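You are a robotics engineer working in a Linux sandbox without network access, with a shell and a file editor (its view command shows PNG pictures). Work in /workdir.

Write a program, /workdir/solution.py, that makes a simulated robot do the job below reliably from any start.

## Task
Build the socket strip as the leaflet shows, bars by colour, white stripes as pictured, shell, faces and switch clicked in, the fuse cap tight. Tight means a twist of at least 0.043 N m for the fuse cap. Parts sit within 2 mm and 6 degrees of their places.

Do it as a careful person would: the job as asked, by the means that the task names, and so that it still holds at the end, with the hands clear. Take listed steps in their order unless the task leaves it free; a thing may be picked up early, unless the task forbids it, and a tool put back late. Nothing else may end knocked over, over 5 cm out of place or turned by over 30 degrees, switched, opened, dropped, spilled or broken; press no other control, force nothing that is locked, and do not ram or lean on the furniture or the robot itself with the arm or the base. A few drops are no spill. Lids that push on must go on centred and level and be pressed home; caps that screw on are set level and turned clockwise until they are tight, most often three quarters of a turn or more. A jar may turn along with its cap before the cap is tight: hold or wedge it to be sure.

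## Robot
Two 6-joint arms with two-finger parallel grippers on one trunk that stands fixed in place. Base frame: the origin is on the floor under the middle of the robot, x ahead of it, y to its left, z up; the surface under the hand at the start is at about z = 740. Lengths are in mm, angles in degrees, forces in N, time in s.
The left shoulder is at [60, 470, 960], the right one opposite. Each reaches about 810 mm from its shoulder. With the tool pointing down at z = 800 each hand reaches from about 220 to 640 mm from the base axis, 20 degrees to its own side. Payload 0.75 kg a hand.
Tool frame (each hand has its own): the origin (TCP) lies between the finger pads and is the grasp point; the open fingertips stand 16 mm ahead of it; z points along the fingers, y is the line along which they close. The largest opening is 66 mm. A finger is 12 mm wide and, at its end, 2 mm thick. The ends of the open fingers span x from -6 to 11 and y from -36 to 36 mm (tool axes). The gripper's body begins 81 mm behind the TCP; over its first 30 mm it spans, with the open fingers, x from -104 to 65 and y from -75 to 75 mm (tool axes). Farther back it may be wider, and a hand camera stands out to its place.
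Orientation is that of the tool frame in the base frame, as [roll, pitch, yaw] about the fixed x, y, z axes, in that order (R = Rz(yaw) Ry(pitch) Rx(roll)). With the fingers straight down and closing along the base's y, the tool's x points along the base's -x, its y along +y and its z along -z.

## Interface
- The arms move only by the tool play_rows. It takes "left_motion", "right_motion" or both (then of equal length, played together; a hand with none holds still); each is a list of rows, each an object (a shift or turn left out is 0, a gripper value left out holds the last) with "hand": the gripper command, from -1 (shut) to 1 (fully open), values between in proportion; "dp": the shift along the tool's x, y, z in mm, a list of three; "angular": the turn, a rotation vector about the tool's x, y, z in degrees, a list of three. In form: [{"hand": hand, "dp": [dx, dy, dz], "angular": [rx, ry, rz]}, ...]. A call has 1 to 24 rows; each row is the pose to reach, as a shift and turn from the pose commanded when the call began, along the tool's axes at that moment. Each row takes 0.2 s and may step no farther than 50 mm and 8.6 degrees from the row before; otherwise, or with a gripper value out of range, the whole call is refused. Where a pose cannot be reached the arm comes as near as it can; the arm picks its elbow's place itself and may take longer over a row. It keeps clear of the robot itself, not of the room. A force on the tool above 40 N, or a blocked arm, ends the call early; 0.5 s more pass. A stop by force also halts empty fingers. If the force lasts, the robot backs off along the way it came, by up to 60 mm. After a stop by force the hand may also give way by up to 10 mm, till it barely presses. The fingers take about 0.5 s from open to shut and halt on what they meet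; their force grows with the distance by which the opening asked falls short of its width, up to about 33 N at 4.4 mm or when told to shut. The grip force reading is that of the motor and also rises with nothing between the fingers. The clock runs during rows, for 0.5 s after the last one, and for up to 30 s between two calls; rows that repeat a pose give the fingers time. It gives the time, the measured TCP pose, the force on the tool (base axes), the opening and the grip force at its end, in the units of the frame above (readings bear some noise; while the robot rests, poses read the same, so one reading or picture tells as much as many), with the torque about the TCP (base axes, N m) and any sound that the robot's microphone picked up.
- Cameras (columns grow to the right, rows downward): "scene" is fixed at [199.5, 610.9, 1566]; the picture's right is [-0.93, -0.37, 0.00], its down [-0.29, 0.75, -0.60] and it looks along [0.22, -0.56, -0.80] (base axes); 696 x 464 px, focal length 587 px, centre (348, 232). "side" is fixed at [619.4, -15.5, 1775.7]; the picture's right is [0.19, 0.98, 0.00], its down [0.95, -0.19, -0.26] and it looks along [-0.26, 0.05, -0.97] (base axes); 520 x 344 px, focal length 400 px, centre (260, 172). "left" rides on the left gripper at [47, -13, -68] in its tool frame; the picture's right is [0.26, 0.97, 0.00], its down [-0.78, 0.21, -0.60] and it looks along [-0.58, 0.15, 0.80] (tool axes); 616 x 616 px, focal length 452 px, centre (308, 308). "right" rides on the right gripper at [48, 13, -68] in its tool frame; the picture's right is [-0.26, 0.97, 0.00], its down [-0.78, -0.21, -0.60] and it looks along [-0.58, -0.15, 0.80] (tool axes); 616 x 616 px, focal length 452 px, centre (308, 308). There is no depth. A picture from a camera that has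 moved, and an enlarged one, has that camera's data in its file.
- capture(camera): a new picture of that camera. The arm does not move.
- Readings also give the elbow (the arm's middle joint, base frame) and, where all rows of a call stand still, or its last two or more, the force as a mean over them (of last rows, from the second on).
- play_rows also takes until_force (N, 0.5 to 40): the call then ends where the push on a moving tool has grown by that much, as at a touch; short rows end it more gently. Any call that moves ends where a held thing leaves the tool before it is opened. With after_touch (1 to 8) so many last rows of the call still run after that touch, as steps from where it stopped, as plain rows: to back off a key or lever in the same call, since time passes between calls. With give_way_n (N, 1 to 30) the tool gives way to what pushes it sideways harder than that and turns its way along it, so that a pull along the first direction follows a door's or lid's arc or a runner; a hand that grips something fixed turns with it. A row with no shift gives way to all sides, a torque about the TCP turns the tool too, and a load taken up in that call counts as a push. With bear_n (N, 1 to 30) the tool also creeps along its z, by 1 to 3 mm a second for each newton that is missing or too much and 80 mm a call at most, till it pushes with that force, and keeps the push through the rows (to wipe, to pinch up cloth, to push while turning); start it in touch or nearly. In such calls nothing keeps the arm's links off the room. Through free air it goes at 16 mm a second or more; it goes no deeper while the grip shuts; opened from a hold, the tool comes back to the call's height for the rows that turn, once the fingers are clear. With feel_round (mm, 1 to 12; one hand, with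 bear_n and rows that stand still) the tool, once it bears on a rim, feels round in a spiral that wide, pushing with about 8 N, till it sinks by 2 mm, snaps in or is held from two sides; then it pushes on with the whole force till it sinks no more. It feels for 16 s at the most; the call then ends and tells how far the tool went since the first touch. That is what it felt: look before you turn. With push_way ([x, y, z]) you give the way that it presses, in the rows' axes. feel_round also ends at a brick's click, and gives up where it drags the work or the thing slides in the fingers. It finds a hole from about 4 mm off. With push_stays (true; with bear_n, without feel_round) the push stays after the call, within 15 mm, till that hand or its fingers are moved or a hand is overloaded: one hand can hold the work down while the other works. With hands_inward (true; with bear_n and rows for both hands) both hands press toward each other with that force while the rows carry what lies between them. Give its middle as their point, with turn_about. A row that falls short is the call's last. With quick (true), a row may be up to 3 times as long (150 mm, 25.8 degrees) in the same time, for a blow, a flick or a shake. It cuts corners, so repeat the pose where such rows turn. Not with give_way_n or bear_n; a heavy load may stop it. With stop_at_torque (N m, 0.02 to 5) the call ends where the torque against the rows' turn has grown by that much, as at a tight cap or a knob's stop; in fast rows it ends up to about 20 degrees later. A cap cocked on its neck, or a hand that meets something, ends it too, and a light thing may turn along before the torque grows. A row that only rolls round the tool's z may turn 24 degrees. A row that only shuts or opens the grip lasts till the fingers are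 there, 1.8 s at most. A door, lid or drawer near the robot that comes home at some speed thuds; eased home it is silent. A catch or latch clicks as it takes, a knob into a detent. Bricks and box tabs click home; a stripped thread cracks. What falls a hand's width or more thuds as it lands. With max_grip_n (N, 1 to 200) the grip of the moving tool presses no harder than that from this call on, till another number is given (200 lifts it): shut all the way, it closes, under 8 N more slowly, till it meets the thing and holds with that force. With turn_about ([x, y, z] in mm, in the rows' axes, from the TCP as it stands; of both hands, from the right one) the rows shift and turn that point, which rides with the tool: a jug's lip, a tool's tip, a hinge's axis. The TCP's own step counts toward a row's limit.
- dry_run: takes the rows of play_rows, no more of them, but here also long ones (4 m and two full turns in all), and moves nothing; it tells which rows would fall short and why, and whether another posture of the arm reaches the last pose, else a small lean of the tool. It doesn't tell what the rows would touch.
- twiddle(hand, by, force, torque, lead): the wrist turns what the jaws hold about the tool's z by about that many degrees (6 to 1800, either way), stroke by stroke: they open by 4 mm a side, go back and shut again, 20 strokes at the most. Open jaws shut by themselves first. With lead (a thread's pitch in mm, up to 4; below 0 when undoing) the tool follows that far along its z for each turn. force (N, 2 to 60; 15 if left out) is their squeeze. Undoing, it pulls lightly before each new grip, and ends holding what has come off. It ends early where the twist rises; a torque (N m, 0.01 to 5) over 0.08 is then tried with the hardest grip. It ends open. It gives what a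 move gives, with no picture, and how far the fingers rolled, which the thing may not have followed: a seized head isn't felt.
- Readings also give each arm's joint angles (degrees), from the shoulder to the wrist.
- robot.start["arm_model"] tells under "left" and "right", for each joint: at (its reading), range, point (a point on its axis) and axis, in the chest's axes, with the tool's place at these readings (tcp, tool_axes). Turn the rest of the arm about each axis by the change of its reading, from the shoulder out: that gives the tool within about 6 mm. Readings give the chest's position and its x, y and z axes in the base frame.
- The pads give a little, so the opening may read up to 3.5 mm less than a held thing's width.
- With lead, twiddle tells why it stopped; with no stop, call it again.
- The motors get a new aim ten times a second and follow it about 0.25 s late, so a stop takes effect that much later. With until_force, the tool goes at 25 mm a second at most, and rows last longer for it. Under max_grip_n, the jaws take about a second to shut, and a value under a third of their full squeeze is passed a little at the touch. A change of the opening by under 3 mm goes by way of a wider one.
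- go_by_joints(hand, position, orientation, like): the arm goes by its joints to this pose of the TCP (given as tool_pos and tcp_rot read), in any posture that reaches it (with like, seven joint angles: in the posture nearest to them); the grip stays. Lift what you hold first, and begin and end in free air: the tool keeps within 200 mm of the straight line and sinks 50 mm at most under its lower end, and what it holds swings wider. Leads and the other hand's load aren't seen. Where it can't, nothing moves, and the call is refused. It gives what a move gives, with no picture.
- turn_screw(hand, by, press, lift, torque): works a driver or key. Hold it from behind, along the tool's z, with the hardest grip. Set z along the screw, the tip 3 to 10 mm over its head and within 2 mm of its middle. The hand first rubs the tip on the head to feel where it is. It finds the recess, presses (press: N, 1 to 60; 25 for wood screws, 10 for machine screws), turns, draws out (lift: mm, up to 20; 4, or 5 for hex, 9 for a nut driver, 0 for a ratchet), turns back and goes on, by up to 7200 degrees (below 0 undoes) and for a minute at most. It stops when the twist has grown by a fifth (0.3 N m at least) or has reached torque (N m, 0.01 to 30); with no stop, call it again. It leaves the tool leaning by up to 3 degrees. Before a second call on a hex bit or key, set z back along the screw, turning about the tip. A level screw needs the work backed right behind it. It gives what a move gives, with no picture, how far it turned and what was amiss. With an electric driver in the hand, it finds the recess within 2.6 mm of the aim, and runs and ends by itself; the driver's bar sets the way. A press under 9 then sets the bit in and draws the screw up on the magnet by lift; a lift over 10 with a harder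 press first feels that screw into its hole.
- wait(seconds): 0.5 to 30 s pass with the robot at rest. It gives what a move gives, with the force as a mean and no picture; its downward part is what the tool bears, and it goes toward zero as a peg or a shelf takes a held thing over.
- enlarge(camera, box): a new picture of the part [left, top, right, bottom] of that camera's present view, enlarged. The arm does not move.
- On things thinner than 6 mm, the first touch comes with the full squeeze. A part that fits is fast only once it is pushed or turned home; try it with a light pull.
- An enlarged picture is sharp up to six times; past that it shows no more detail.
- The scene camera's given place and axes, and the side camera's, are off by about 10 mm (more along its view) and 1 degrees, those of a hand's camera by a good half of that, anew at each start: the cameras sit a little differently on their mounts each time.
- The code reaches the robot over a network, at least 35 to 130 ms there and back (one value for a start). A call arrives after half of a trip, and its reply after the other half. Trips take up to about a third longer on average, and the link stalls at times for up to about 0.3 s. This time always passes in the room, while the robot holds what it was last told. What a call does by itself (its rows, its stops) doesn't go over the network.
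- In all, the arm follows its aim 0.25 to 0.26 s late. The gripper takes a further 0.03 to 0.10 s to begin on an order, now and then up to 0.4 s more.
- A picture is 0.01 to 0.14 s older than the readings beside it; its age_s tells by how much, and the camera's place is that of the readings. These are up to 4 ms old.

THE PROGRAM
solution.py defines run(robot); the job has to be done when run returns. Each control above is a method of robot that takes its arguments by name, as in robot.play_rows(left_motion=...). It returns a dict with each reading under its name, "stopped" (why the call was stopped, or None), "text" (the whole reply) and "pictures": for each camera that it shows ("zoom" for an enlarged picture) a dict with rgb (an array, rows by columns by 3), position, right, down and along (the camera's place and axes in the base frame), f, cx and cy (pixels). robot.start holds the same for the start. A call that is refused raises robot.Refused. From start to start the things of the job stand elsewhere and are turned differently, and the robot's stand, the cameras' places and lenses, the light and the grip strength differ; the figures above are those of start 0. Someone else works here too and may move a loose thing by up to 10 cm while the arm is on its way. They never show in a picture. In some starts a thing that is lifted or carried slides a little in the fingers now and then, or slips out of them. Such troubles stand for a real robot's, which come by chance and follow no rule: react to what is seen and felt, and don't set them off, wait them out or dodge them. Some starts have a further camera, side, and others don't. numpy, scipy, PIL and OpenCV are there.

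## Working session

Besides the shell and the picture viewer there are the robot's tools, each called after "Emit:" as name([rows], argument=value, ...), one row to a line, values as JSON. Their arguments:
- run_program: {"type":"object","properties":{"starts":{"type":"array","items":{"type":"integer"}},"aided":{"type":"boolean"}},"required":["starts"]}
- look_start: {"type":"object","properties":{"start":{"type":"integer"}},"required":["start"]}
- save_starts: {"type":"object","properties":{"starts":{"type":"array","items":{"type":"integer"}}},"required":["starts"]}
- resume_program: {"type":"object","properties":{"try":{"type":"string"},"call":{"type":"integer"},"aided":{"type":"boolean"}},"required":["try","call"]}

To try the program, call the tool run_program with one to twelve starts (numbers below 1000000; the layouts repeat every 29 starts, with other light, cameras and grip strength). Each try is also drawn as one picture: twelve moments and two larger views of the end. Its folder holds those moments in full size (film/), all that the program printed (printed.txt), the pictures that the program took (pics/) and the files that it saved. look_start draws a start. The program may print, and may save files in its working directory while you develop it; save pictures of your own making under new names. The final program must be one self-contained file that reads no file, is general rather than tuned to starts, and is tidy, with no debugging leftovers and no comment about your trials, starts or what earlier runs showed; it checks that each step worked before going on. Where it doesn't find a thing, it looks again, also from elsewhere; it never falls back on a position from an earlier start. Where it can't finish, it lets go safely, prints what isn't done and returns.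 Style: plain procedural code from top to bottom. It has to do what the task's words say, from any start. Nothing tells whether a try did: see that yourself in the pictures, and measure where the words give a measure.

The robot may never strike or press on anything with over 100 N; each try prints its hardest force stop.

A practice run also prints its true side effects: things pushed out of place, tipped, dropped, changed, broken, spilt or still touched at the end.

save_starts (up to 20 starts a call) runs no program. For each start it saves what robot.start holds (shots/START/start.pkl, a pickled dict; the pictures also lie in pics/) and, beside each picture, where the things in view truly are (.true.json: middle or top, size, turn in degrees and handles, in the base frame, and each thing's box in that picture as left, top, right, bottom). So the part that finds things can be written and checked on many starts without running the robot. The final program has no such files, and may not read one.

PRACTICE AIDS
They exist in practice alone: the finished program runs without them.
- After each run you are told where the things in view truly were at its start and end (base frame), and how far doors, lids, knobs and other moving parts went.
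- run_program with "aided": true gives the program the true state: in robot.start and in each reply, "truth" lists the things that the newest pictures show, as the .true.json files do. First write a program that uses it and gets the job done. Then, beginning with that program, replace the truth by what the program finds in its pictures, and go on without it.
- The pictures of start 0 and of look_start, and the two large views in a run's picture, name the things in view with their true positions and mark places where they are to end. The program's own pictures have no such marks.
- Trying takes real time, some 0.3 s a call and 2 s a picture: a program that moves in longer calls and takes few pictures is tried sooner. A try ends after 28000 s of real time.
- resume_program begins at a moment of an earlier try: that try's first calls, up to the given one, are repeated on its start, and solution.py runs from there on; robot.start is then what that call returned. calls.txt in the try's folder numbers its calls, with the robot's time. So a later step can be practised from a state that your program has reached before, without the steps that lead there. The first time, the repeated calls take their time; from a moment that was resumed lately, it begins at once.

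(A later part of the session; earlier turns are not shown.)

View /workdir/v/a.png

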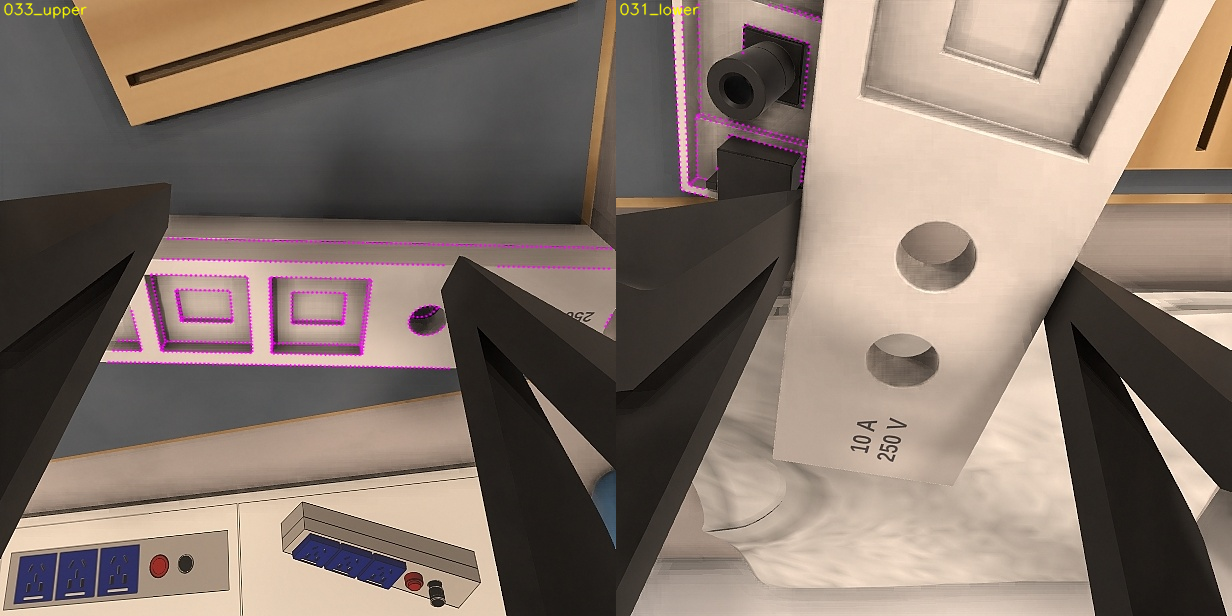

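```bash
cd /workdir; wc -l src/*.py; cat build.sh; cat src/10_geometry.py src/20_models.py
```

```text
  115 src/10_geometry.py
  204 src/20_models.py
  271 src/30_arms.py
  195 src/40_vision.py
  225 src/50_survey.py
  381 src/60_finding.py
  234 src/70_planning.py
  244 src/80_handling.py
   61 src/90_job.py
 1930 total
#!/bin/sh
cd /workdir; cat src/*.py > main.py
"""Builds the socket strip of the leaflet.

Lengths are in mm and angles in degrees. A pose is a 4 x 4 matrix. Every part has a solid
model, whose edges are fitted to the hand cameras' pictures; the same fits calibrate the arms.
"""
import os
from contextlib import suppress
from functools import lru_cache

os.environ.setdefault("OPENBLAS_NUM_THREADS", "1")

import cv2
import numpy as np
from numpy.linalg import inv, norm
from scipy import ndimage
from scipy.spatial.transform import Rotation

cv2.setNumThreads(1)

HANDS = ("left", "right")
SIDE = {"left": 1, "right": -1}
X, Y, Z = np.eye(3)
TABLE_Z = 740.0
BOARD_Z = 751.0

STATE = {}  # the robot and its last reply
ARM = {}  # by hand: aim, readings, calibration and what it holds
THING = {}  # by name: kind, pose and state of everything on the table


class Trouble(Exception):
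    """A step did not work as it should."""


class StripMoved(Trouble):
    """The strip is not where it was seen last."""


class OutOfReach(Trouble):
    """No arm gets to the place."""


# ---------------------------------------------------------------------------- geometry


def pose(p=(0, 0, 0), R=np.eye(3)):
    p = np.asarray(p, float)
    T = np.zeros(np.broadcast_shapes(p.shape[:-1], R.shape[:-2]) + (4, 4))
    T[..., :3, :3], T[..., :3, 3], T[..., 3, 3] = R, p, 1
    return T


def about(axis, degrees):
    """Rotation about x (0), y (1) or z (2)."""
    a = np.radians(degrees)
    R = np.zeros(np.shape(a) + (3, 3))
    i, j = (axis + 1) % 3, (axis + 2) % 3
    R[..., axis, axis] = 1
    R[..., i, i] = R[..., j, j] = np.cos(a)
    R[..., j, i], R[..., i, j] = np.sin(a), -np.sin(a)
    return R


def rotation(vector):
    v = np.asarray(vector, float)
    return Rotation.from_rotvec(v.reshape(-1, 3), degrees=True).as_matrix().reshape(v.shape + (3,))


def turn_of(T):
    R = T[..., :3, :3]
    return Rotation.from_matrix(R.reshape(-1, 3, 3)).as_rotvec(degrees=True).reshape(R.shape[:-1])


def flat(x, y, z, yaw=0.0):
    return pose(np.stack(np.broadcast_arrays(x, y, z), -1), about(2, yaw))


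def yaw_of(T):
    return np.degrees(np.arctan2(T[..., 1, 0], T[..., 0, 0]))


def apply(T, points):
    if np.ndim(points) == 1:
        return T[..., :3, :3] @ points + T[..., :3, 3]
    return points @ np.swapaxes(T[..., :3, :3], -1, -2) + T[..., None, :3, 3]


def moved(T, shift):
    return pose(shift) @ T


def nudged(T, step, centre):
    """T shifted by step[:3] and turned by step[3:] about the centre."""
    return pose(centre + step[:3], rotation(step[3:])) @ moved(T, -centre)


def unit(v):
    return v / np.maximum(norm(v, axis=-1, keepdims=True), 1e-9)


def angle_between(a, b):
    return np.degrees(np.arccos(np.clip(np.sum(unit(a) * unit(b), -1), -1, 1)))


def swing(a, b):
    """The smallest rotation that takes direction a to direction b."""
    axis = np.cross(a, b)
    return rotation((unit(axis) if norm(axis) > 1e-9 else X) * angle_between(a, b))


def downward(p, yaw=0.0, tilt=0.0):
    """A tool pose. At yaw 0 the camera is on the robot's side; tilt leans the hand that way."""
    return pose(p, about(2, yaw) @ about(1, -np.asarray(tilt, float)) @ np.diag([-1.0, 1, -1]))


# ---------------------------------------------------------------------------- solid models


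def box(x0, x1, y0, y1, z0, z1, solid=True):
    return "box", solid, np.array([x0, y0, z0], float), np.array([x1, y1, z1], float)


def slab(x, y, length, width, z0, z1, solid=True):
    return box(x - length / 2, x + length / 2, y - width / 2, y + width / 2, z0, z1, solid)


def rod(x, y, diameter, z0, z1, solid=True):
    return ("rod",) + slab(x, y, diameter, diameter, z0, z1, solid)[1:]


def inside(shapes, points):
    """Which points lie in the solid. Later shapes add to earlier ones or cut into them."""
    result = np.zeros(points.shape[:-1], bool)
    for form, solid, low, high in shapes:
        hit = ((points >= low) & (points <= high)).all(-1)
        if form == "rod":
            hit &= norm(points[..., :2] - (low + high)[:2] / 2, axis=-1) <= (high - low)[0] / 2
        result[hit] = solid
    return result


def spread(length, spacing):
    count = max(2, round(length / spacing))
    return (np.arange(count)[:, None] + 0.5) / count * 2 - 1


def creases(shapes, spacing):
    """Points on the solid's edges, the normals of the two faces there, and which are convex."""
    rows = []
    for form, _, low, high in shapes:
        mid, half = (low + high) / 2, (high - low) / 2
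        if form == "box":
            for along, a, b in ((X, Y, Z), (Y, Z, X), (Z, X, Y)):
                line = spread(2 * half @ along, spacing) * along
                rows += [(mid + (line + i * a + j * b) * half, a, b)
                         for i in (-1, 1) for j in (-1, 1)]
        else:
            ring = about(2, 180 * spread(2 * np.pi * half[0], spacing)[:, 0])[..., 0]
            rows += [(mid + (ring + end * Z) * half, ring, Z) for end in (-1, 1)]
    P, A, B = np.concatenate([np.broadcast_arrays(*row) for row in rows], axis=1)
    signs = np.array([(1, 1), (1, -1), (-1, 1), (-1, -1)])
    filled = np.stack([inside(shapes, P + 0.12 * (i * A + j * B)) for i, j in signs], 1)
    convex, concave = filled.sum(1) == 1, filled.sum(1) == 3
    outward = signs[(filled == convex[:, None]).argmax(1)] * np.where(convex, -1, 1)[:, None]
    keep = np.flatnonzero(convex | concave)
    keep = keep[np.unique(np.round(P[keep] / 0.5), axis=0, return_index=True)[1]]
    return P[keep], (A * outward[:, :1])[keep], (B * outward[:, 1:])[keep], convex[keep]


def voxels(shapes, low, high, cell):
    axes = [np.arange(low[i] + cell / 2, high[i], cell) for i in range(3)]
    grid = np.zeros([len(a) for a in axes], bool)
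    for form, solid, a, b in shapes:
        part = tuple(slice(*np.searchsorted(axes[i], [a[i], b[i]])) for i in range(3))
        mid = (a + b) / 2
        radius = np.hypot(axes[0][part[0], None] - mid[0], axes[1][None, part[1]] - mid[1])
        grid[part][(radius <= b[0] - mid[0]) | (form == "box")] = solid
    return np.pad(grid, 1)


def make_model(shapes, marks=(), spacing=1.0, cell=0.25, rounding=0.65):
    """Marks are flat rectangles on upper faces: x, y, length, width, z, turn."""
    P, A, B, convex = creases(shapes, spacing)
    D = np.cross(A, B)
    for x, y, length, width, z, turn in marks:
        u, v = about(2, turn).T[:2]
        for along, across in ((u * length, v * width), (v * width, u * length)):
            line = spread(norm(along), spacing) * along / 2 + [x, y, z]
            line = np.r_[line + across / 2, line - across / 2]
            up = np.tile(Z, (len(line), 1))
            P, A, B, D = np.r_[P, line], np.r_[A, up], np.r_[B, up], np.r_[D, 0 * up + unit(along)]
            convex = np.r_[convex, np.ones(len(line), bool)]
    low = np.min([s[2] for s in shapes if s[1]], 0)
    high = np.max([s[3] for s in shapes if s[1]], 0)
    return dict(shapes=shapes, P=P, A=A, B=B, D=D, convex=convex, low=low, high=high,
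                mid=(low + high) / 2, spacing=spacing, cell=cell,
                rounding=rounding * (convex & (np.sum(A * B, 1) < 0.5))[:, None],
                grid=voxels(shapes, low, high, cell))


@lru_cache(None)
def skin_of(kind):
    """Points all over a model's surface."""
    model = MODEL[kind]
    cells = np.argwhere(model["grid"] & ~ndimage.binary_erosion(model["grid"]))
    points = model["low"] + (cells - 0.5) * model["cell"]
    return points[np.unique(np.round(points / 0.7) @ [1e6, 1e3, 1], return_index=True)[1]]


SOCKETS_X = (-5, 45, 95)
GROOVES_Y = {"brown": -14, "green": 0, "blue": 14}
FUSE_X, SWITCH_X = -82, -52
PINS = ((-7, 10), (0, 14), (7, 10))


def lidded(bottom, top):
    """The upper shell, alone or on the lower one."""
    return make_model(
        [slab(0, 0, 260, 56, bottom, top), rod(FUSE_X, 0, 17.4, top - 13, top, False),
         rod(SWITCH_X, 0, 16.1, top - 13, top, False)]
        + [slab(x, 0, 41.2, 41.2, top - 7, top, False) for x in SOCKETS_X]
        + [slab(x, 0, 23.3, 17.4, top - 9.7, top - 7, False) for x in SOCKETS_X], (), 2, 0.5, 0.2)


MODEL = {
    "board": make_model([slab(0, 0, 638, 328, -11, -1), slab(0, 0, 628, 317.6, -1, 0)], (), 6, 1, 0),
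    "lower": make_model(
        [slab(0, 0, 260, 56, 0.2, 22), slab(0, 0, 254, 50, 10, 22, False),
         box(-127, -104, -25, 25, 10, 14), box(-127, -107.4, -13.6, 13.6, 3, 14, False),
         box(-130, -127, -13.6, 13.6, 3, 22, False), slab(-122.5, 0, 4.2, 35.2, 3, 14, False),
         slab(FUSE_X, 0, 21.2, 21.2, 3, 10, False), slab(SWITCH_X, 0, 24, 40, 3, 10, False)]
        + [slab(45, y, 151.2, 3.6, 3, 10, False) for y in GROOVES_Y.values()],
        [(x, y, 4.3, 9, 10, 0) for x in (-35, 123.7) for y in GROOVES_Y.values()], 2, 0.5, 0.5),
    "upper": lidded(6, 23),
    "strip": lidded(0.6, 39),
    "rack": make_model([slab(0, 0, 165.2, 100, 0.4, 8.7)], spacing=3, cell=1),
    "block": make_model([box(-20.3, 74.5, -17.9, 17.9, 0.4, 13), rod(0, 0, 7.8, 2, 13, False),
                         rod(55.5, 0, 16.3, 2, 13, False)], spacing=2, cell=0.5),
    "bar": make_model([slab(0, 0, 150, 2.3, 0, 10)]
                      + [slab(x, 0, 9.8, 4.8, 7.3, 22) for x in (-50, 0, 50)]
                      + [slab(x, 0, 33.8, 4.8, 7.3, 13.5) for x in (-25, 25)], rounding=0.15),
    "inlet": make_model([slab(0, 0, 22, 26, 0, 24), slab(-3.5, 0, 3, 34, 0, 24),
                         box(-11, 3, -10.7, 10.7, 3.7, 20.7, False)]
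                        + [slab(-2.5, y, 11, 2, z - 2, z + 2) for y, z in PINS]),
    "holder": make_model([slab(0, 0, 20, 20, 0, 8), rod(0, 0, 16, 8, 45),
                          rod(0, 0, 7.2, 20, 45, False)], rounding=0.45),
    "shutter": make_model([slab(0, 0, 22, 16, 0, 3), slab(0, 0, 15, 5, 3, 13)], spacing=0.8),
    "face": make_model([slab(0, 0, 40, 40, 0, 6), slab(0, 0, 46, 46, 6, 15)],
                       [(0, 19, 24, 3.1, 15, 0), (7.5, 9, 4, 8, 15, 0), (-7.5, 9, 4, 8, 15, 0),
                        (0, 0, 2, 8, 15, 0), (7.5, -10, 2, 8, 15, -30), (-7.5, -10, 2, 8, 15, 30)],
                       1.3, 0.5),
    "fuse": make_model([rod(0, 0, 6, 0, 32)], spacing=0.7, rounding=0.3),
    "switch": make_model([rod(0, 0, 15, 0, 12.2), rod(0, 0, 22, 12.2, 21), rod(0, 0, 15, 21, 25)]),
    "cap": make_model([rod(0, 0, 17.9, 0, 15), rod(0, 0, 6.4, 0, 9, False)], spacing=0.7, rounding=1),
}


def finger_section(width, back):
    """A finger's x range and its inner and outer y at this distance behind its tip."""
    inner = width / 2 + 0.096 * back
    return -1.8 - 0.353 * back, 8.2 + 0.194 * back, inner, inner + 1.66 + 0.356 * min(back, 50)


def finger_model(width):
    """The fingers' edges that their own camera sees."""
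    lines = []
    for side in (-1, 1):
        corners = []
        for back in (0, 30):
            rear, front, inner, outer = finger_section(width, back)
            corners += [np.array([x, side * y, 16 - back])
                        for x, y in ((rear, inner), (front, inner), (front, outer))]
        lines += [(corners[i], corners[j]) for i, j in ((0, 1), (1, 2), (0, 3), (2, 5))]
    P = [(a + b) / 2 + spread(norm(b - a), 0.7) * (b - a) / 2 for a, b in lines]
    D = [0 * p + unit(b - a) for p, (a, b) in zip(P, lines)]
    return dict(P=np.concatenate(P), D=np.concatenate(D), mid=np.zeros(3), grid=None)


def screened(model, points, eye, samples=40):
    """Which points the model hides from the eye (all in the model's frame)."""
    ray = unit(eye - points)
    ray[np.abs(ray) < 1e-6] = 1e-6
    a, b = (model["low"] - points) / ray, (model["high"] - points) / ray
    enter = np.maximum(np.minimum(a, b).max(1), 0)
    leave = np.maximum(a, b).min(1)
    hit = leave > enter
    t = enter[hit, None] + (leave - enter)[hit, None] * ((np.arange(samples) + 0.5) / samples) ** 1.3
    cells = (points[hit, None] + t[..., None] * ray[hit, None] - model["low"]) / model["cell"] + 1
    cells = np.minimum(cells.astype(int), np.array(model["grid"].shape) - 1)
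    hit[hit] = model["grid"][cells[..., 0], cells[..., 1], cells[..., 2]].any(1)
    return hit


def visible_edges(model, eye):
    """Points, directions and weights of the edges seen from the eye. Outlines count most."""
    if model["grid"] is None:
        return model["P"], model["D"], np.ones(len(model["P"]))
    ray = unit(eye - model["P"])
    a, b = np.sum(ray * model["A"], 1), np.sum(ray * model["B"], 1)
    keep = np.where(model["convex"], np.maximum(a, b), np.minimum(a, b)) > 0.05
    P, D = model["P"][keep], model["D"][keep]
    N = (model["A"] * (a > 0)[:, None] + model["B"] * (b > 0)[:, None])[keep]
    W = np.where(model["convex"], np.where(a * b < 0, 1, 0.6), 0.2)[keep]
    both = model["A"] + model["B"]
    grazed = np.where((a * b < 0)[:, None], model["A"] * abs(b)[:, None] + model["B"] * abs(a)[:, None], both)
    inset = (model["rounding"] * (unit(grazed) - both))[keep]
    for form, solid, low, high in model["shapes"]:
        mid, half = (low + high) / 2, (high - low) / 2
        toward = (eye - mid) * [1, 1, 0]
        if form == "rod" and solid and norm(toward) > 1.5 * half[0]:
            for side in (-1, 1):
                out = about(2, side * np.degrees(np.arccos(half[0] / norm(toward)))) @ unit(toward)
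                line = mid + (out + spread(2 * half[2], model["spacing"]) * Z) * half
                P, D, N = np.r_[P, line], np.r_[D, 0 * line + Z], np.r_[N, 0 * line + out]
                W, inset = np.r_[W, np.ones(len(line))], np.r_[inset, 0 * line]
    keep = ~screened(model, P + N * model["cell"] * 0.9, eye)
    return (P + inset)[keep], D[keep], W[keep]
```

```bash
cd /workdir; cat src/30_arms.py src/40_vision.py
```

```text
# ---------------------------------------------------------------------------- arms

UPPER_ARM = np.array([59.55, 0, 300])
FOREARM, WRIST_TO_TCP = 300.0, 199.7
JOINT_LOW = np.array([-100, -60, 24, -120, 14, -168])
JOINT_HIGH = np.array([100, 69.5, 160, 120, 119, 168])
COMPLIANCE = np.array([0.6, 0.3, 0.26, 0.9, 0.9, 0.9])  # degrees per N m


def shoulder(hand):
    return np.array([60.0, 470 * SIDE[hand], 960])


def pose_at(hand, q):
    """The tool's pose at these six joint angles."""
    s = -SIDE[hand]
    R = about(2, s * q[..., 0]) @ about(1, q[..., 1])
    p = shoulder(hand) + R @ UPPER_ARM
    R = R @ about(1, q[..., 2])
    p = p + R[..., 2] * FOREARM
    R = R @ about(2, s * q[..., 3]) @ about(1, q[..., 4])
    return pose(p + R[..., 2] * WRIST_TO_TCP, R @ about(2, s * q[..., 5]))


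def joints_at(hand, T):
    """The inverse of pose_at. Beyond its reach the arm is stretched toward the pose."""
    wrist = T[..., :3, 3] - T[..., :3, 2] * WRIST_TO_TCP - shoulder(hand)
    upper, crook = norm(UPPER_ARM), np.arctan2(UPPER_ARM[0], UPPER_ARM[2])
    waist = np.degrees(np.arctan2(wrist[..., 1], wrist[..., 0]))
    cosine = (np.sum(wrist**2, -1) - upper**2 - FOREARM**2) / (2 * upper * FOREARM)
    bend = np.arccos(np.clip(cosine, -1, 1))
    lean = np.arctan2(norm(wrist[..., :2], axis=-1), wrist[..., 2])
    lean = lean - np.arctan2(FOREARM * np.sin(bend), upper + FOREARM * np.cos(bend))
    M = np.swapaxes(about(2, waist) @ about(1, np.degrees(lean + bend)), -1, -2) @ T[..., :3, :3]
    s = -SIDE[hand]
    return np.degrees(np.stack([
        s * np.radians(waist), lean - crook, bend + crook, s * np.arctan2(M[..., 1, 2], M[..., 0, 2]),
        np.arccos(np.clip(M[..., 2, 2], -1, 1)), s * np.arctan2(M[..., 2, 1], -M[..., 2, 0])], -1))


def true_pose(hand, q, errors=None):
    """Where the tool truly is at these readings. Errors: joint offsets, shift, camera mount."""
    errors = ARM[hand]["errors"] if errors is None else errors
    return moved(pose_at(hand, q + errors[..., :6]), errors[..., 6:9])


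def mount(hand, errors=None):
    """The camera's pose in the tool frame."""
    errors = ARM[hand]["errors"] if errors is None else errors
    return ARM[hand]["given_mount"] @ pose(errors[..., 9:12], rotation(errors[..., 12:15]))


def joints_for(hand, T):
    errors = ARM[hand]["errors"]
    return joints_at(hand, moved(T, -errors[6:9])) - errors[:6]


def within_range(q, margin=0):
    margin = margin * np.array([1, 0.25, 1, 1, 1, 1])
    return ((q > JOINT_LOW + margin) & (q < JOINT_HIGH - margin)).all(-1)


def tool(hand):
    return true_pose(hand, ARM[hand]["q"])


def read_pose(reply, hand):
    R = Rotation.from_euler("xyz", reply[hand + "_tcp_rot"], degrees=True).as_matrix()
    return pose(reply[hand + "_tool_pos"], R)


def take_in(reply, active=None):
    """Keeps a reply's readings. After a stop the moving arm is aimed at where it stands."""
    STATE["reply"] = reply
    for hand in HANDS:
        arm = ARM[hand]
        arm["q"] = joints_at(hand, read_pose(reply, hand))
        arm["width"] = reply[hand + "_gripper_width"]
        if hand == active and reply["stopped"]:
            arm["aim"] = arm["q"].copy()
    return reply


def trailing(q, way):
    """How far joints that move this way (-1 to 1) stay off their aim, by weight and friction."""
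    upper, fore, roll, pitch = np.radians([q[1] + 11, q[1] + q[2], q[3], q[4]])
    hand = np.sin(fore) * np.cos(pitch) + np.cos(fore) * np.sin(pitch) * np.cos(roll)
    load = np.array([1, np.sin(upper), np.sin(fore), hand])
    sag = [0, load @ [0.26, 0.95, 0.55, 0.14], load @ [0.04, 0, 0.46, 0.08],
           -0.4 * np.sin(fore) * np.sin(roll) * np.sin(pitch),
           0.38 * (np.sin(fore) * np.cos(roll) * np.cos(pitch) + np.cos(fore) * np.sin(pitch)), 0]
    friction = [0.24, load @ [0.31, 0.47, 0.11, 0.08], 0.45, 0.15, 0.15, 0.22]
    return np.array(sag) - way * np.array(friction)


def play(hand, aims, grip=None, **options):
    """Plays one row for each of these joint aims."""
    arm = ARM[hand]
    back = inv(pose_at(hand, arm["aim"]))
    rows = []
    for aim in aims:
        step = back @ pose_at(hand, aim)
        rows.append({"dp": step[:3, 3].tolist(), "angular": turn_of(step).tolist()})
        if grip is not None:
            rows[-1]["hand"] = float(np.clip(grip / 33 - 1, -1, 1))
    reply = STATE["robot"].play_rows(**{hand + "_motion": rows}, **options)
    arm["aim"] = np.array(aims[-1])
    return take_in(reply, hand)


def aims_along(hand, path):
    """The joint aims that make the joints pass through these readings despite their friction."""
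    aims, last, way = [], ARM[hand]["q"], np.zeros(6)
    for q in path:
        moving = np.abs(q - last) > 0.05
        way = np.where(moving, np.sign(q - last), way)
        last = np.where(moving, q, last)
        aims.append(q - trailing(q, way) - ARM[hand]["bias"])
    return aims


def follow(hand, path, grip=None, **options):
    """Moves through these joint readings, one row each. Tells whether it was not stopped."""
    aims = [ARM[hand]["aim"]]
    for aim in aims_along(hand, path):
        step = inv(pose_at(hand, aims[-1])) @ pose_at(hand, aim)
        count = int(max(norm(step[:3, 3]) / 46, norm(turn_of(step)) / 8.2)) + 1
        aims += list(np.linspace(aims[-1], aim, count + 1)[1:])
    for first in range(1, len(aims), 20):
        if play(hand, aims[first:first + 20], grip, **options)["stopped"]:
            return False
    return True


def straight(hand, start, end, pace):
    """Joint readings along a straight line of the tool, in steps of at most pace."""
    turn = turn_of(end @ inv(start))
    shift = end[:3, 3] - start[:3, 3]
    count = int(max(norm(shift) / pace, norm(turn) / min(7, pace))) + 1
    u = np.arange(1, count + 1)[:, None] / count
    return list(joints_for(hand, pose(start[:3, 3] + u * shift, rotation(u * turn) @ start[:3, :3])))


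def rest(seconds=0.5):
    return take_in(STATE["robot"].wait(seconds=seconds))


def error_at(hand, goal, point=16 * Z):
    """How far this point of the tool is from where it would be at the goal."""
    return apply(tool(hand), point) - apply(goal, point)


def descend(hand, goal, rise, grip=None, **options):
    """Comes down slowly to the pose from straight above it, and learns from what it misses."""
    top = moved(goal, rise * Z)
    path = straight(hand, tool(hand), top, 10)
    return follow(hand, path + path[-1:] + straight(hand, top, goal, 2.5), grip, **options)


def learn(hand, goal, gain=0.6):
    ARM[hand]["bias"] = ARM[hand]["bias"] + gain * np.clip(ARM[hand]["q"] - joints_for(hand, goal), -1, 1)


def settle(hand, goal, tolerance, grip=None, point=16 * Z):
    """Brings the point of the tool to its goal in free air."""
    for _ in range(6):
        if not descend(hand, goal, 8, grip):
            raise Trouble("the %s arm was stopped on its way down" % hand)
        learn(hand, goal)
        if norm(error_at(hand, goal, point) * [1, 1, 0.5]) < tolerance:
            return


def relax(hand):
    """Aims the arm at where it stands, so that it presses on nothing."""
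    follow(hand, [ARM[hand]["q"]] * 2)


def press(hand, point, newtons):
    """Presses straight down at this point of the tool. Tells whether something clicked."""
    q = ARM[hand]["q"]
    lever = (apply(pose_at(hand, q + np.eye(6)), point) - apply(pose_at(hand, q), point))[:, 2]
    push = -newtons * np.degrees(lever) / 1000 * COMPLIANCE
    aims = np.linspace(ARM[hand]["aim"], aims_along(hand, [q + push])[0], 6)
    return "click" in play(hand, [*aims[1:], aims[-1]])["text"]


def set_grip(hand, width, **options):
    return play(hand, [ARM[hand]["aim"]] * 2, width, **options)


def hand_hull():
    """Points on the shut hand in the tool frame, and how each shifts with the opening."""
    points = []
    for back in (0, 3, 6, 10, 14, 19, 25, 32, 40, 50, 70):
        rear, front, inner, outer = finger_section(0, back)
        points += [(x, side * y, 16 - back, side / 2) for x in np.linspace(rear, front, 4)
                   for y in (inner, outer) for side in (-1, 1)]
    for xs, ys, zs in (((-28, 30), np.linspace(-76, 76, 7), (-80, -112)),
                       ((40, 66), (-27, 0, 27), (-62, -92)),
                       ((-105, -75, -45), (-26, 0, 26), (-98, -140)),
                       ((-32, 32), (-36, 36), (-150, -200, -235))):
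        points += [(x, y, z, 0) for x in xs for y in ys for z in zs]
    return np.array(points)[:, :3], np.array(points)[:, 3:] * Y


HAND_POINTS, HAND_SPREAD = hand_hull()


def hand_points(width):
    return HAND_POINTS + np.asarray(width)[..., None, None] * HAND_SPREAD


def hull_of(kind):
    """Points on the outer edges of a part."""
    model = MODEL[kind]
    points = model["P"][model["convex"]]
    return points[:: max(1, len(points) // 150)]


def carried_points(hand):
    points = hand_points(ARM[hand]["width"])
    held = ARM[hand]["held"]
    if held:
        points = np.r_[points, apply(ARM[hand]["grip"], hull_of(THING[held]["kind"]))]
    return points


def raised(hand, T, points, level):
    """The pose above T with all points above the level, drawn in to stay within reach."""
    T = moved(T, Z * max(0, level - apply(T, points)[:, 2].min()))
    inward = unit((shoulder(hand) - T[:3, 3] + T[:3, 2] * WRIST_TO_TCP) * [1, 1, 0])
    while joints_for(hand, T)[2] < JOINT_LOW[2]:
        T = moved(T, 3 * inward)
    return T


def travel(hand, goal, grip=None, level=BOARD_Z + 80):
    """Goes to the pose over the top of everything on the table."""
    points = carried_points(hand)
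    start = tool(hand)
    ARM[hand]["bias"] = np.zeros(6)
    first, last = raised(hand, start, points, level), raised(hand, goal, points, level)
    a, b = joints_for(hand, first), joints_for(hand, last)
    way = pose_at(hand, np.linspace(a, b, 21))
    step = inv(way[:-1]) @ way[1:]
    count = int(20 * max(norm(step[:, :3, 3], axis=1).max() / 40, norm(turn_of(step), axis=1).max() / 7.5))
    path = straight(hand, start, first, 25) if norm(first - start) > 1 else []
    path += [joints_for(hand, raised(hand, true_pose(hand, q), points, level))
             for q in np.linspace(a, b, count + 2)[1:]]
    if norm(last - goal) > 1:
        path += straight(hand, last, goal, 15)
    if not follow(hand, path + path[-1:], grip):
        raise Trouble("the %s arm was stopped on its way" % hand)
    miss = ARM[hand]["q"] - path[-1]
    ARM[hand]["aim"] += miss - np.clip(miss, -0.4, 0.4)


def park(hand):
    goal = downward([330, 420 * SIDE[hand], 960], -15 * SIDE[hand])
    if norm(tool(hand)[:3, 3] - goal[:3, 3]) > 40:
        travel(hand, goal)


def bring(hand, goal):
    """Travels with one arm, the other being out of its way. Empty fingers open."""
    park(HANDS[1 - HANDS.index(hand)])
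    STATE["active"] = hand
    travel(hand, goal, None if ARM[hand]["held"] else 66)


# ---------------------------------------------------------------------------- fitting models

WIDE = ((2, 6), (2, 4), (1, 5), (1, 3), (0, 4), (0, 2))  # pyramid level, reach in its pixels
NARROW = WIDE[2:]


def camera_pose(picture):
    axes = np.array([picture["right"], picture["down"], picture["along"]]).T
    return pose(picture["position"], Rotation.from_matrix(axes).as_matrix())


def make_view(hand, picture):
    view = dict(hand=hand, rgb=picture["rgb"], f=picture["f"], width=ARM[hand]["width"],
                centre=np.array([picture["cx"], picture["cy"]]) - 0.5,
                q=joints_at(hand, camera_pose(picture) @ inv(ARM[hand]["given_mount"])))
    update_view(view)
    return view


def update_view(view):
    """Sets the view's camera pose by the calibration, and masks the fingers."""
    hand = view["hand"]
    view["tool"] = true_pose(hand, view["q"])
    view["camera"] = view["tool"] @ mount(hand)
    view["free"] = np.ones(view["rgb"].shape[:2], np.uint8)
    for side in (-1, 1):
        for backs in ((0, 45), (45, 72)):
            corners = []
            for back in backs:
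                rear, front, inner, outer = finger_section(view["width"], back)
                corners += [(x, side * y, 16 - back) for y in (inner, outer)
                            for x in (rear, front + 8 * (back > 45))]
            pixels = project(view, apply(view["tool"], np.array(corners))).clip(-9000, 9000)
            cv2.fillConvexPoly(view["free"], cv2.convexHull(np.round(pixels).astype(np.int32)), 0)
    view["free"] = cv2.erode(view["free"], np.ones((9, 9), np.uint8))


def snap(hand, point=None, radius=0):
    """A new view; given a point, enlarged to this radius around it."""
    if point is None:
        return make_view(hand, STATE["robot"].capture(camera=hand)["pictures"][hand])
    lens = ARM[hand]["lens"]
    p = apply(inv(tool(hand) @ mount(hand)), point)
    size = lens["size"]
    half = np.clip(lens["f"] * radius / p[2], size / 10, size / 2)
    u, v = np.clip(p[:2] / p[2] * lens["f"] + [lens["cx"], lens["cy"]], half, size - half)
    part = [int(u - half), int(v - half), int(u - half) + int(2 * half), int(v - half) + int(2 * half)]
    return make_view(hand, STATE["robot"].enlarge(camera=hand, box=part)["pictures"]["zoom"])


def snap_blank(hand):
    """A view without a picture, to tell what the camera would see."""
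    lens = ARM[hand]["lens"]
    view = dict(hand=hand, rgb=np.zeros((lens["size"],) * 2), f=lens["f"], width=ARM[hand]["width"],
                centre=np.array([lens["cx"], lens["cy"]]), q=ARM[hand]["q"])
    update_view(view)
    return view


def pyramid(view, level):
    if "levels" not in view:
        view["levels"] = [cv2.GaussianBlur(np.log(view["rgb"].astype(np.float32) + 20), (0, 0), 0.7)]
    while len(view["levels"]) <= level:
        view["levels"].append(cv2.pyrDown(view["levels"][-1]))
    return view["levels"][level]


def project(view, points):
    Q = apply(inv(view["camera"]), points)
    return Q[..., :2] / np.maximum(Q[..., 2:], 1) * view["f"] + view["centre"]


def in_sight(view, pixels):
    u, v = np.round(pixels).clip(-1, 9999).astype(int).T
    rows, columns = view["free"].shape
    seen = (u > 3) & (v > 3) & (u < columns - 4) & (v < rows - 4)
    seen[seen] = view["free"][v[seen], u[seen]] > 0
    return seen


def edge_normals(Q, D):
    """Unit normals in the picture of edges with these places and directions in the camera frame."""
    tangent = D[..., :2] - Q[..., :2] / Q[..., 2:] * D[..., 2:]
    return unit(tangent)[..., ::-1] * [1, -1], norm(tangent, axis=-1)


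def edges_in_view(view, model, T, screens=()):
    """The model's edges that are in sight: points, pixels, normals there and weights."""
    eye = view["camera"][:3, 3]
    P, D, W = visible_edges(model, apply(inv(T), eye))
    P, R = apply(T, P), view["camera"][:3, :3]
    Q = (P - eye) @ R
    normal, length = edge_normals(Q, D @ T[:3, :3].T @ R)
    pixels = project(view, P)
    keep = in_sight(view, pixels) & (length > 0.15) & (Q[:, 2] > 20)
    for kind, place in screens:
        back = inv(place)
        ahead = P[keep] + 0.8 * unit(eye - P[keep])
        keep[keep] = ~screened(MODEL[kind], apply(back, ahead), apply(back, eye))
    return P[keep], pixels[keep], normal[keep], W[keep]


def edge_candidates(view, pixels, normal, level, reach):
    """Offsets and strengths of the three strongest edges along each normal."""
    steps = np.arange(-reach - 2, reach + 3)
    tangent = normal[:, ::-1] * [1, -1]
    grid = (pixels[:, None, None] / 2**level + steps[:, None] * normal[:, None, None]
            + np.array([-1.5, 0, 1.5])[:, None, None] * tangent[:, None, None])
    profile = cv2.remap(pyramid(view, level), grid.reshape(len(pixels), -1, 2).astype(np.float32), None,
                        cv2.INTER_LINEAR, borderMode=cv2.BORDER_REPLICATE)
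    profile = profile.reshape(len(pixels), 3, -1, 3).mean(1)
    slope = norm(profile[:, 2:] - profile[:, :-2], axis=2)
    a, b, c = slope[:, :-2], slope[:, 1:-1], slope[:, 2:]
    strength = np.where((b >= a) & (b > c), b, 0)
    offset = steps[2:-2] + np.clip(0.5 * (a - c) / np.minimum(a - 2 * b + c, -1e-6), -1, 1)
    best = np.argsort(-strength, 1)[:, :3]
    return np.take_along_axis(offset, best, 1) * 2**level, np.take_along_axis(strength, best, 1)


def belief(shift, turn, axes=np.eye(3)):
    """The weight of a prior pose that is known to within this shift and turn along the axes."""
    weight = np.zeros((6, 6))
    weight[:3, :3] = axes / np.square(shift) @ axes.T
    weight[3:, 3:] = axes / np.square(turn) @ axes.T
    return weight


def fit(views, model, T, prior, stages=WIDE, screens=(), expected=None):
    """Fits a model's edges to the views. Gives the pose, a score (0 to 1) and the fit's weight."""
    expected = T if expected is None else expected
    for level, reach in stages:
        centre = apply(T, model["mid"])
        drift = np.r_[centre - apply(expected, model["mid"]), turn_of(T @ inv(expected))]
        rows = []
        for view in views:
            P, pixels, normal, W = edges_in_view(view, model, T, screens)
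            if len(P):
                Q = apply(inv(view["camera"]), P)
                slope = np.c_[normal, -np.sum(normal * Q[:, :2], 1) / Q[:, 2]] * view["f"] / Q[:, 2:]
                slope = slope @ view["camera"][:3, :3].T
                J = np.c_[slope, np.radians(np.cross(P - centre, slope))]
                rows.append((J, W) + edge_candidates(view, pixels, normal, level, reach))
        if sum(len(row[0]) for row in rows) < 12:
            return T, 0.0, np.zeros((6, 6))
        J, W, offset, strength = (np.concatenate(column) for column in zip(*rows))
        quality = (strength / (strength + 0.06)) ** 2
        step, index = np.zeros(6), np.arange(len(J))
        for scale in np.geomspace(0.7 * reach, max(0.9, 0.2 * reach), 5) * 2**level:
            match = quality / (1 + ((offset - (J @ step)[:, None]) / scale) ** 2) ** 2
            best = match.argmax(1)
            weight = match[index, best] * W * 0.25 / scale**2
            firmness = J.T @ (J * weight[:, None])
            step = np.linalg.solve(firmness + prior, J.T @ (weight * offset[index, best]) - prior @ drift)
        T = nudged(T, step, centre)
    return T, float(match[index, best] @ W / W.sum()), firmness


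def edge_maps(view, level, margin):
    """For twelve directions, how much of an edge with that normal each pixel shows."""
    gx, gy = (cv2.Sobel(pyramid(view, level), cv2.CV_32F, *d) / 4 for d in ((1, 0), (0, 1)))
    xx, xy, yy = (gx * gx).sum(2), (gx * gy).sum(2), (gy * gy).sum(2)
    strength, direction = np.sqrt(xx + yy), 0.5 * np.arctan2(2 * xy, xx - yy)
    strength = strength / (strength + 0.12) * view["free"][:: 2**level, :: 2**level]
    maps = [cv2.GaussianBlur(strength * np.cos(direction - k * np.float32(np.pi / 12)) ** 8, (0, 0), 0.7)
            for k in range(12)]
    maps = np.pad(maps, ((0, 0), (margin, margin + 1), (margin, margin + 1)))
    return np.lib.stride_tricks.sliding_window_view(maps, (2 * margin + 1,) * 2, (1, 2))


def direction_bins(normal):
    return np.round(np.arctan2(normal[..., 1], normal[..., 0]) * 12 / np.pi).astype(int) % 12


def slide(view, model, guesses, level, margin, screens=()):
    """Slides each guess over the picture to where its edges match best; the best come first."""
    maps = edge_maps(view, level, margin)
    found = []
    for T in guesses:
        P, pixels, normal, W = edges_in_view(view, model, T, screens)
        some = slice(None, None, len(P) // 300 + 1)
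        if len(P) > 12:
            u, v = np.round(pixels[some] / 2**level).astype(int).T
            score = np.tensordot(W[some], maps[direction_bins(normal[some]), v, u], 1) / W[some].sum()
            row, column = np.unravel_index(score.argmax(), score.shape)
            depth = apply(inv(view["camera"]), P)[:, 2].mean()
            shift = np.array([column - margin, row - margin, 0]) * 2**level * depth / view["f"]
            found.append((score.max(), moved(T, view["camera"][:3, :3] @ shift)))
    return [T for _, T in sorted(found, key=lambda pair: -pair[0])]


def best_fit(views, model, guesses, prior, **options):
    results = [fit(views, model, T, prior, **options) for T in guesses]
    return max(results, key=lambda result: result[1], default=(None, 0.0, None))
```

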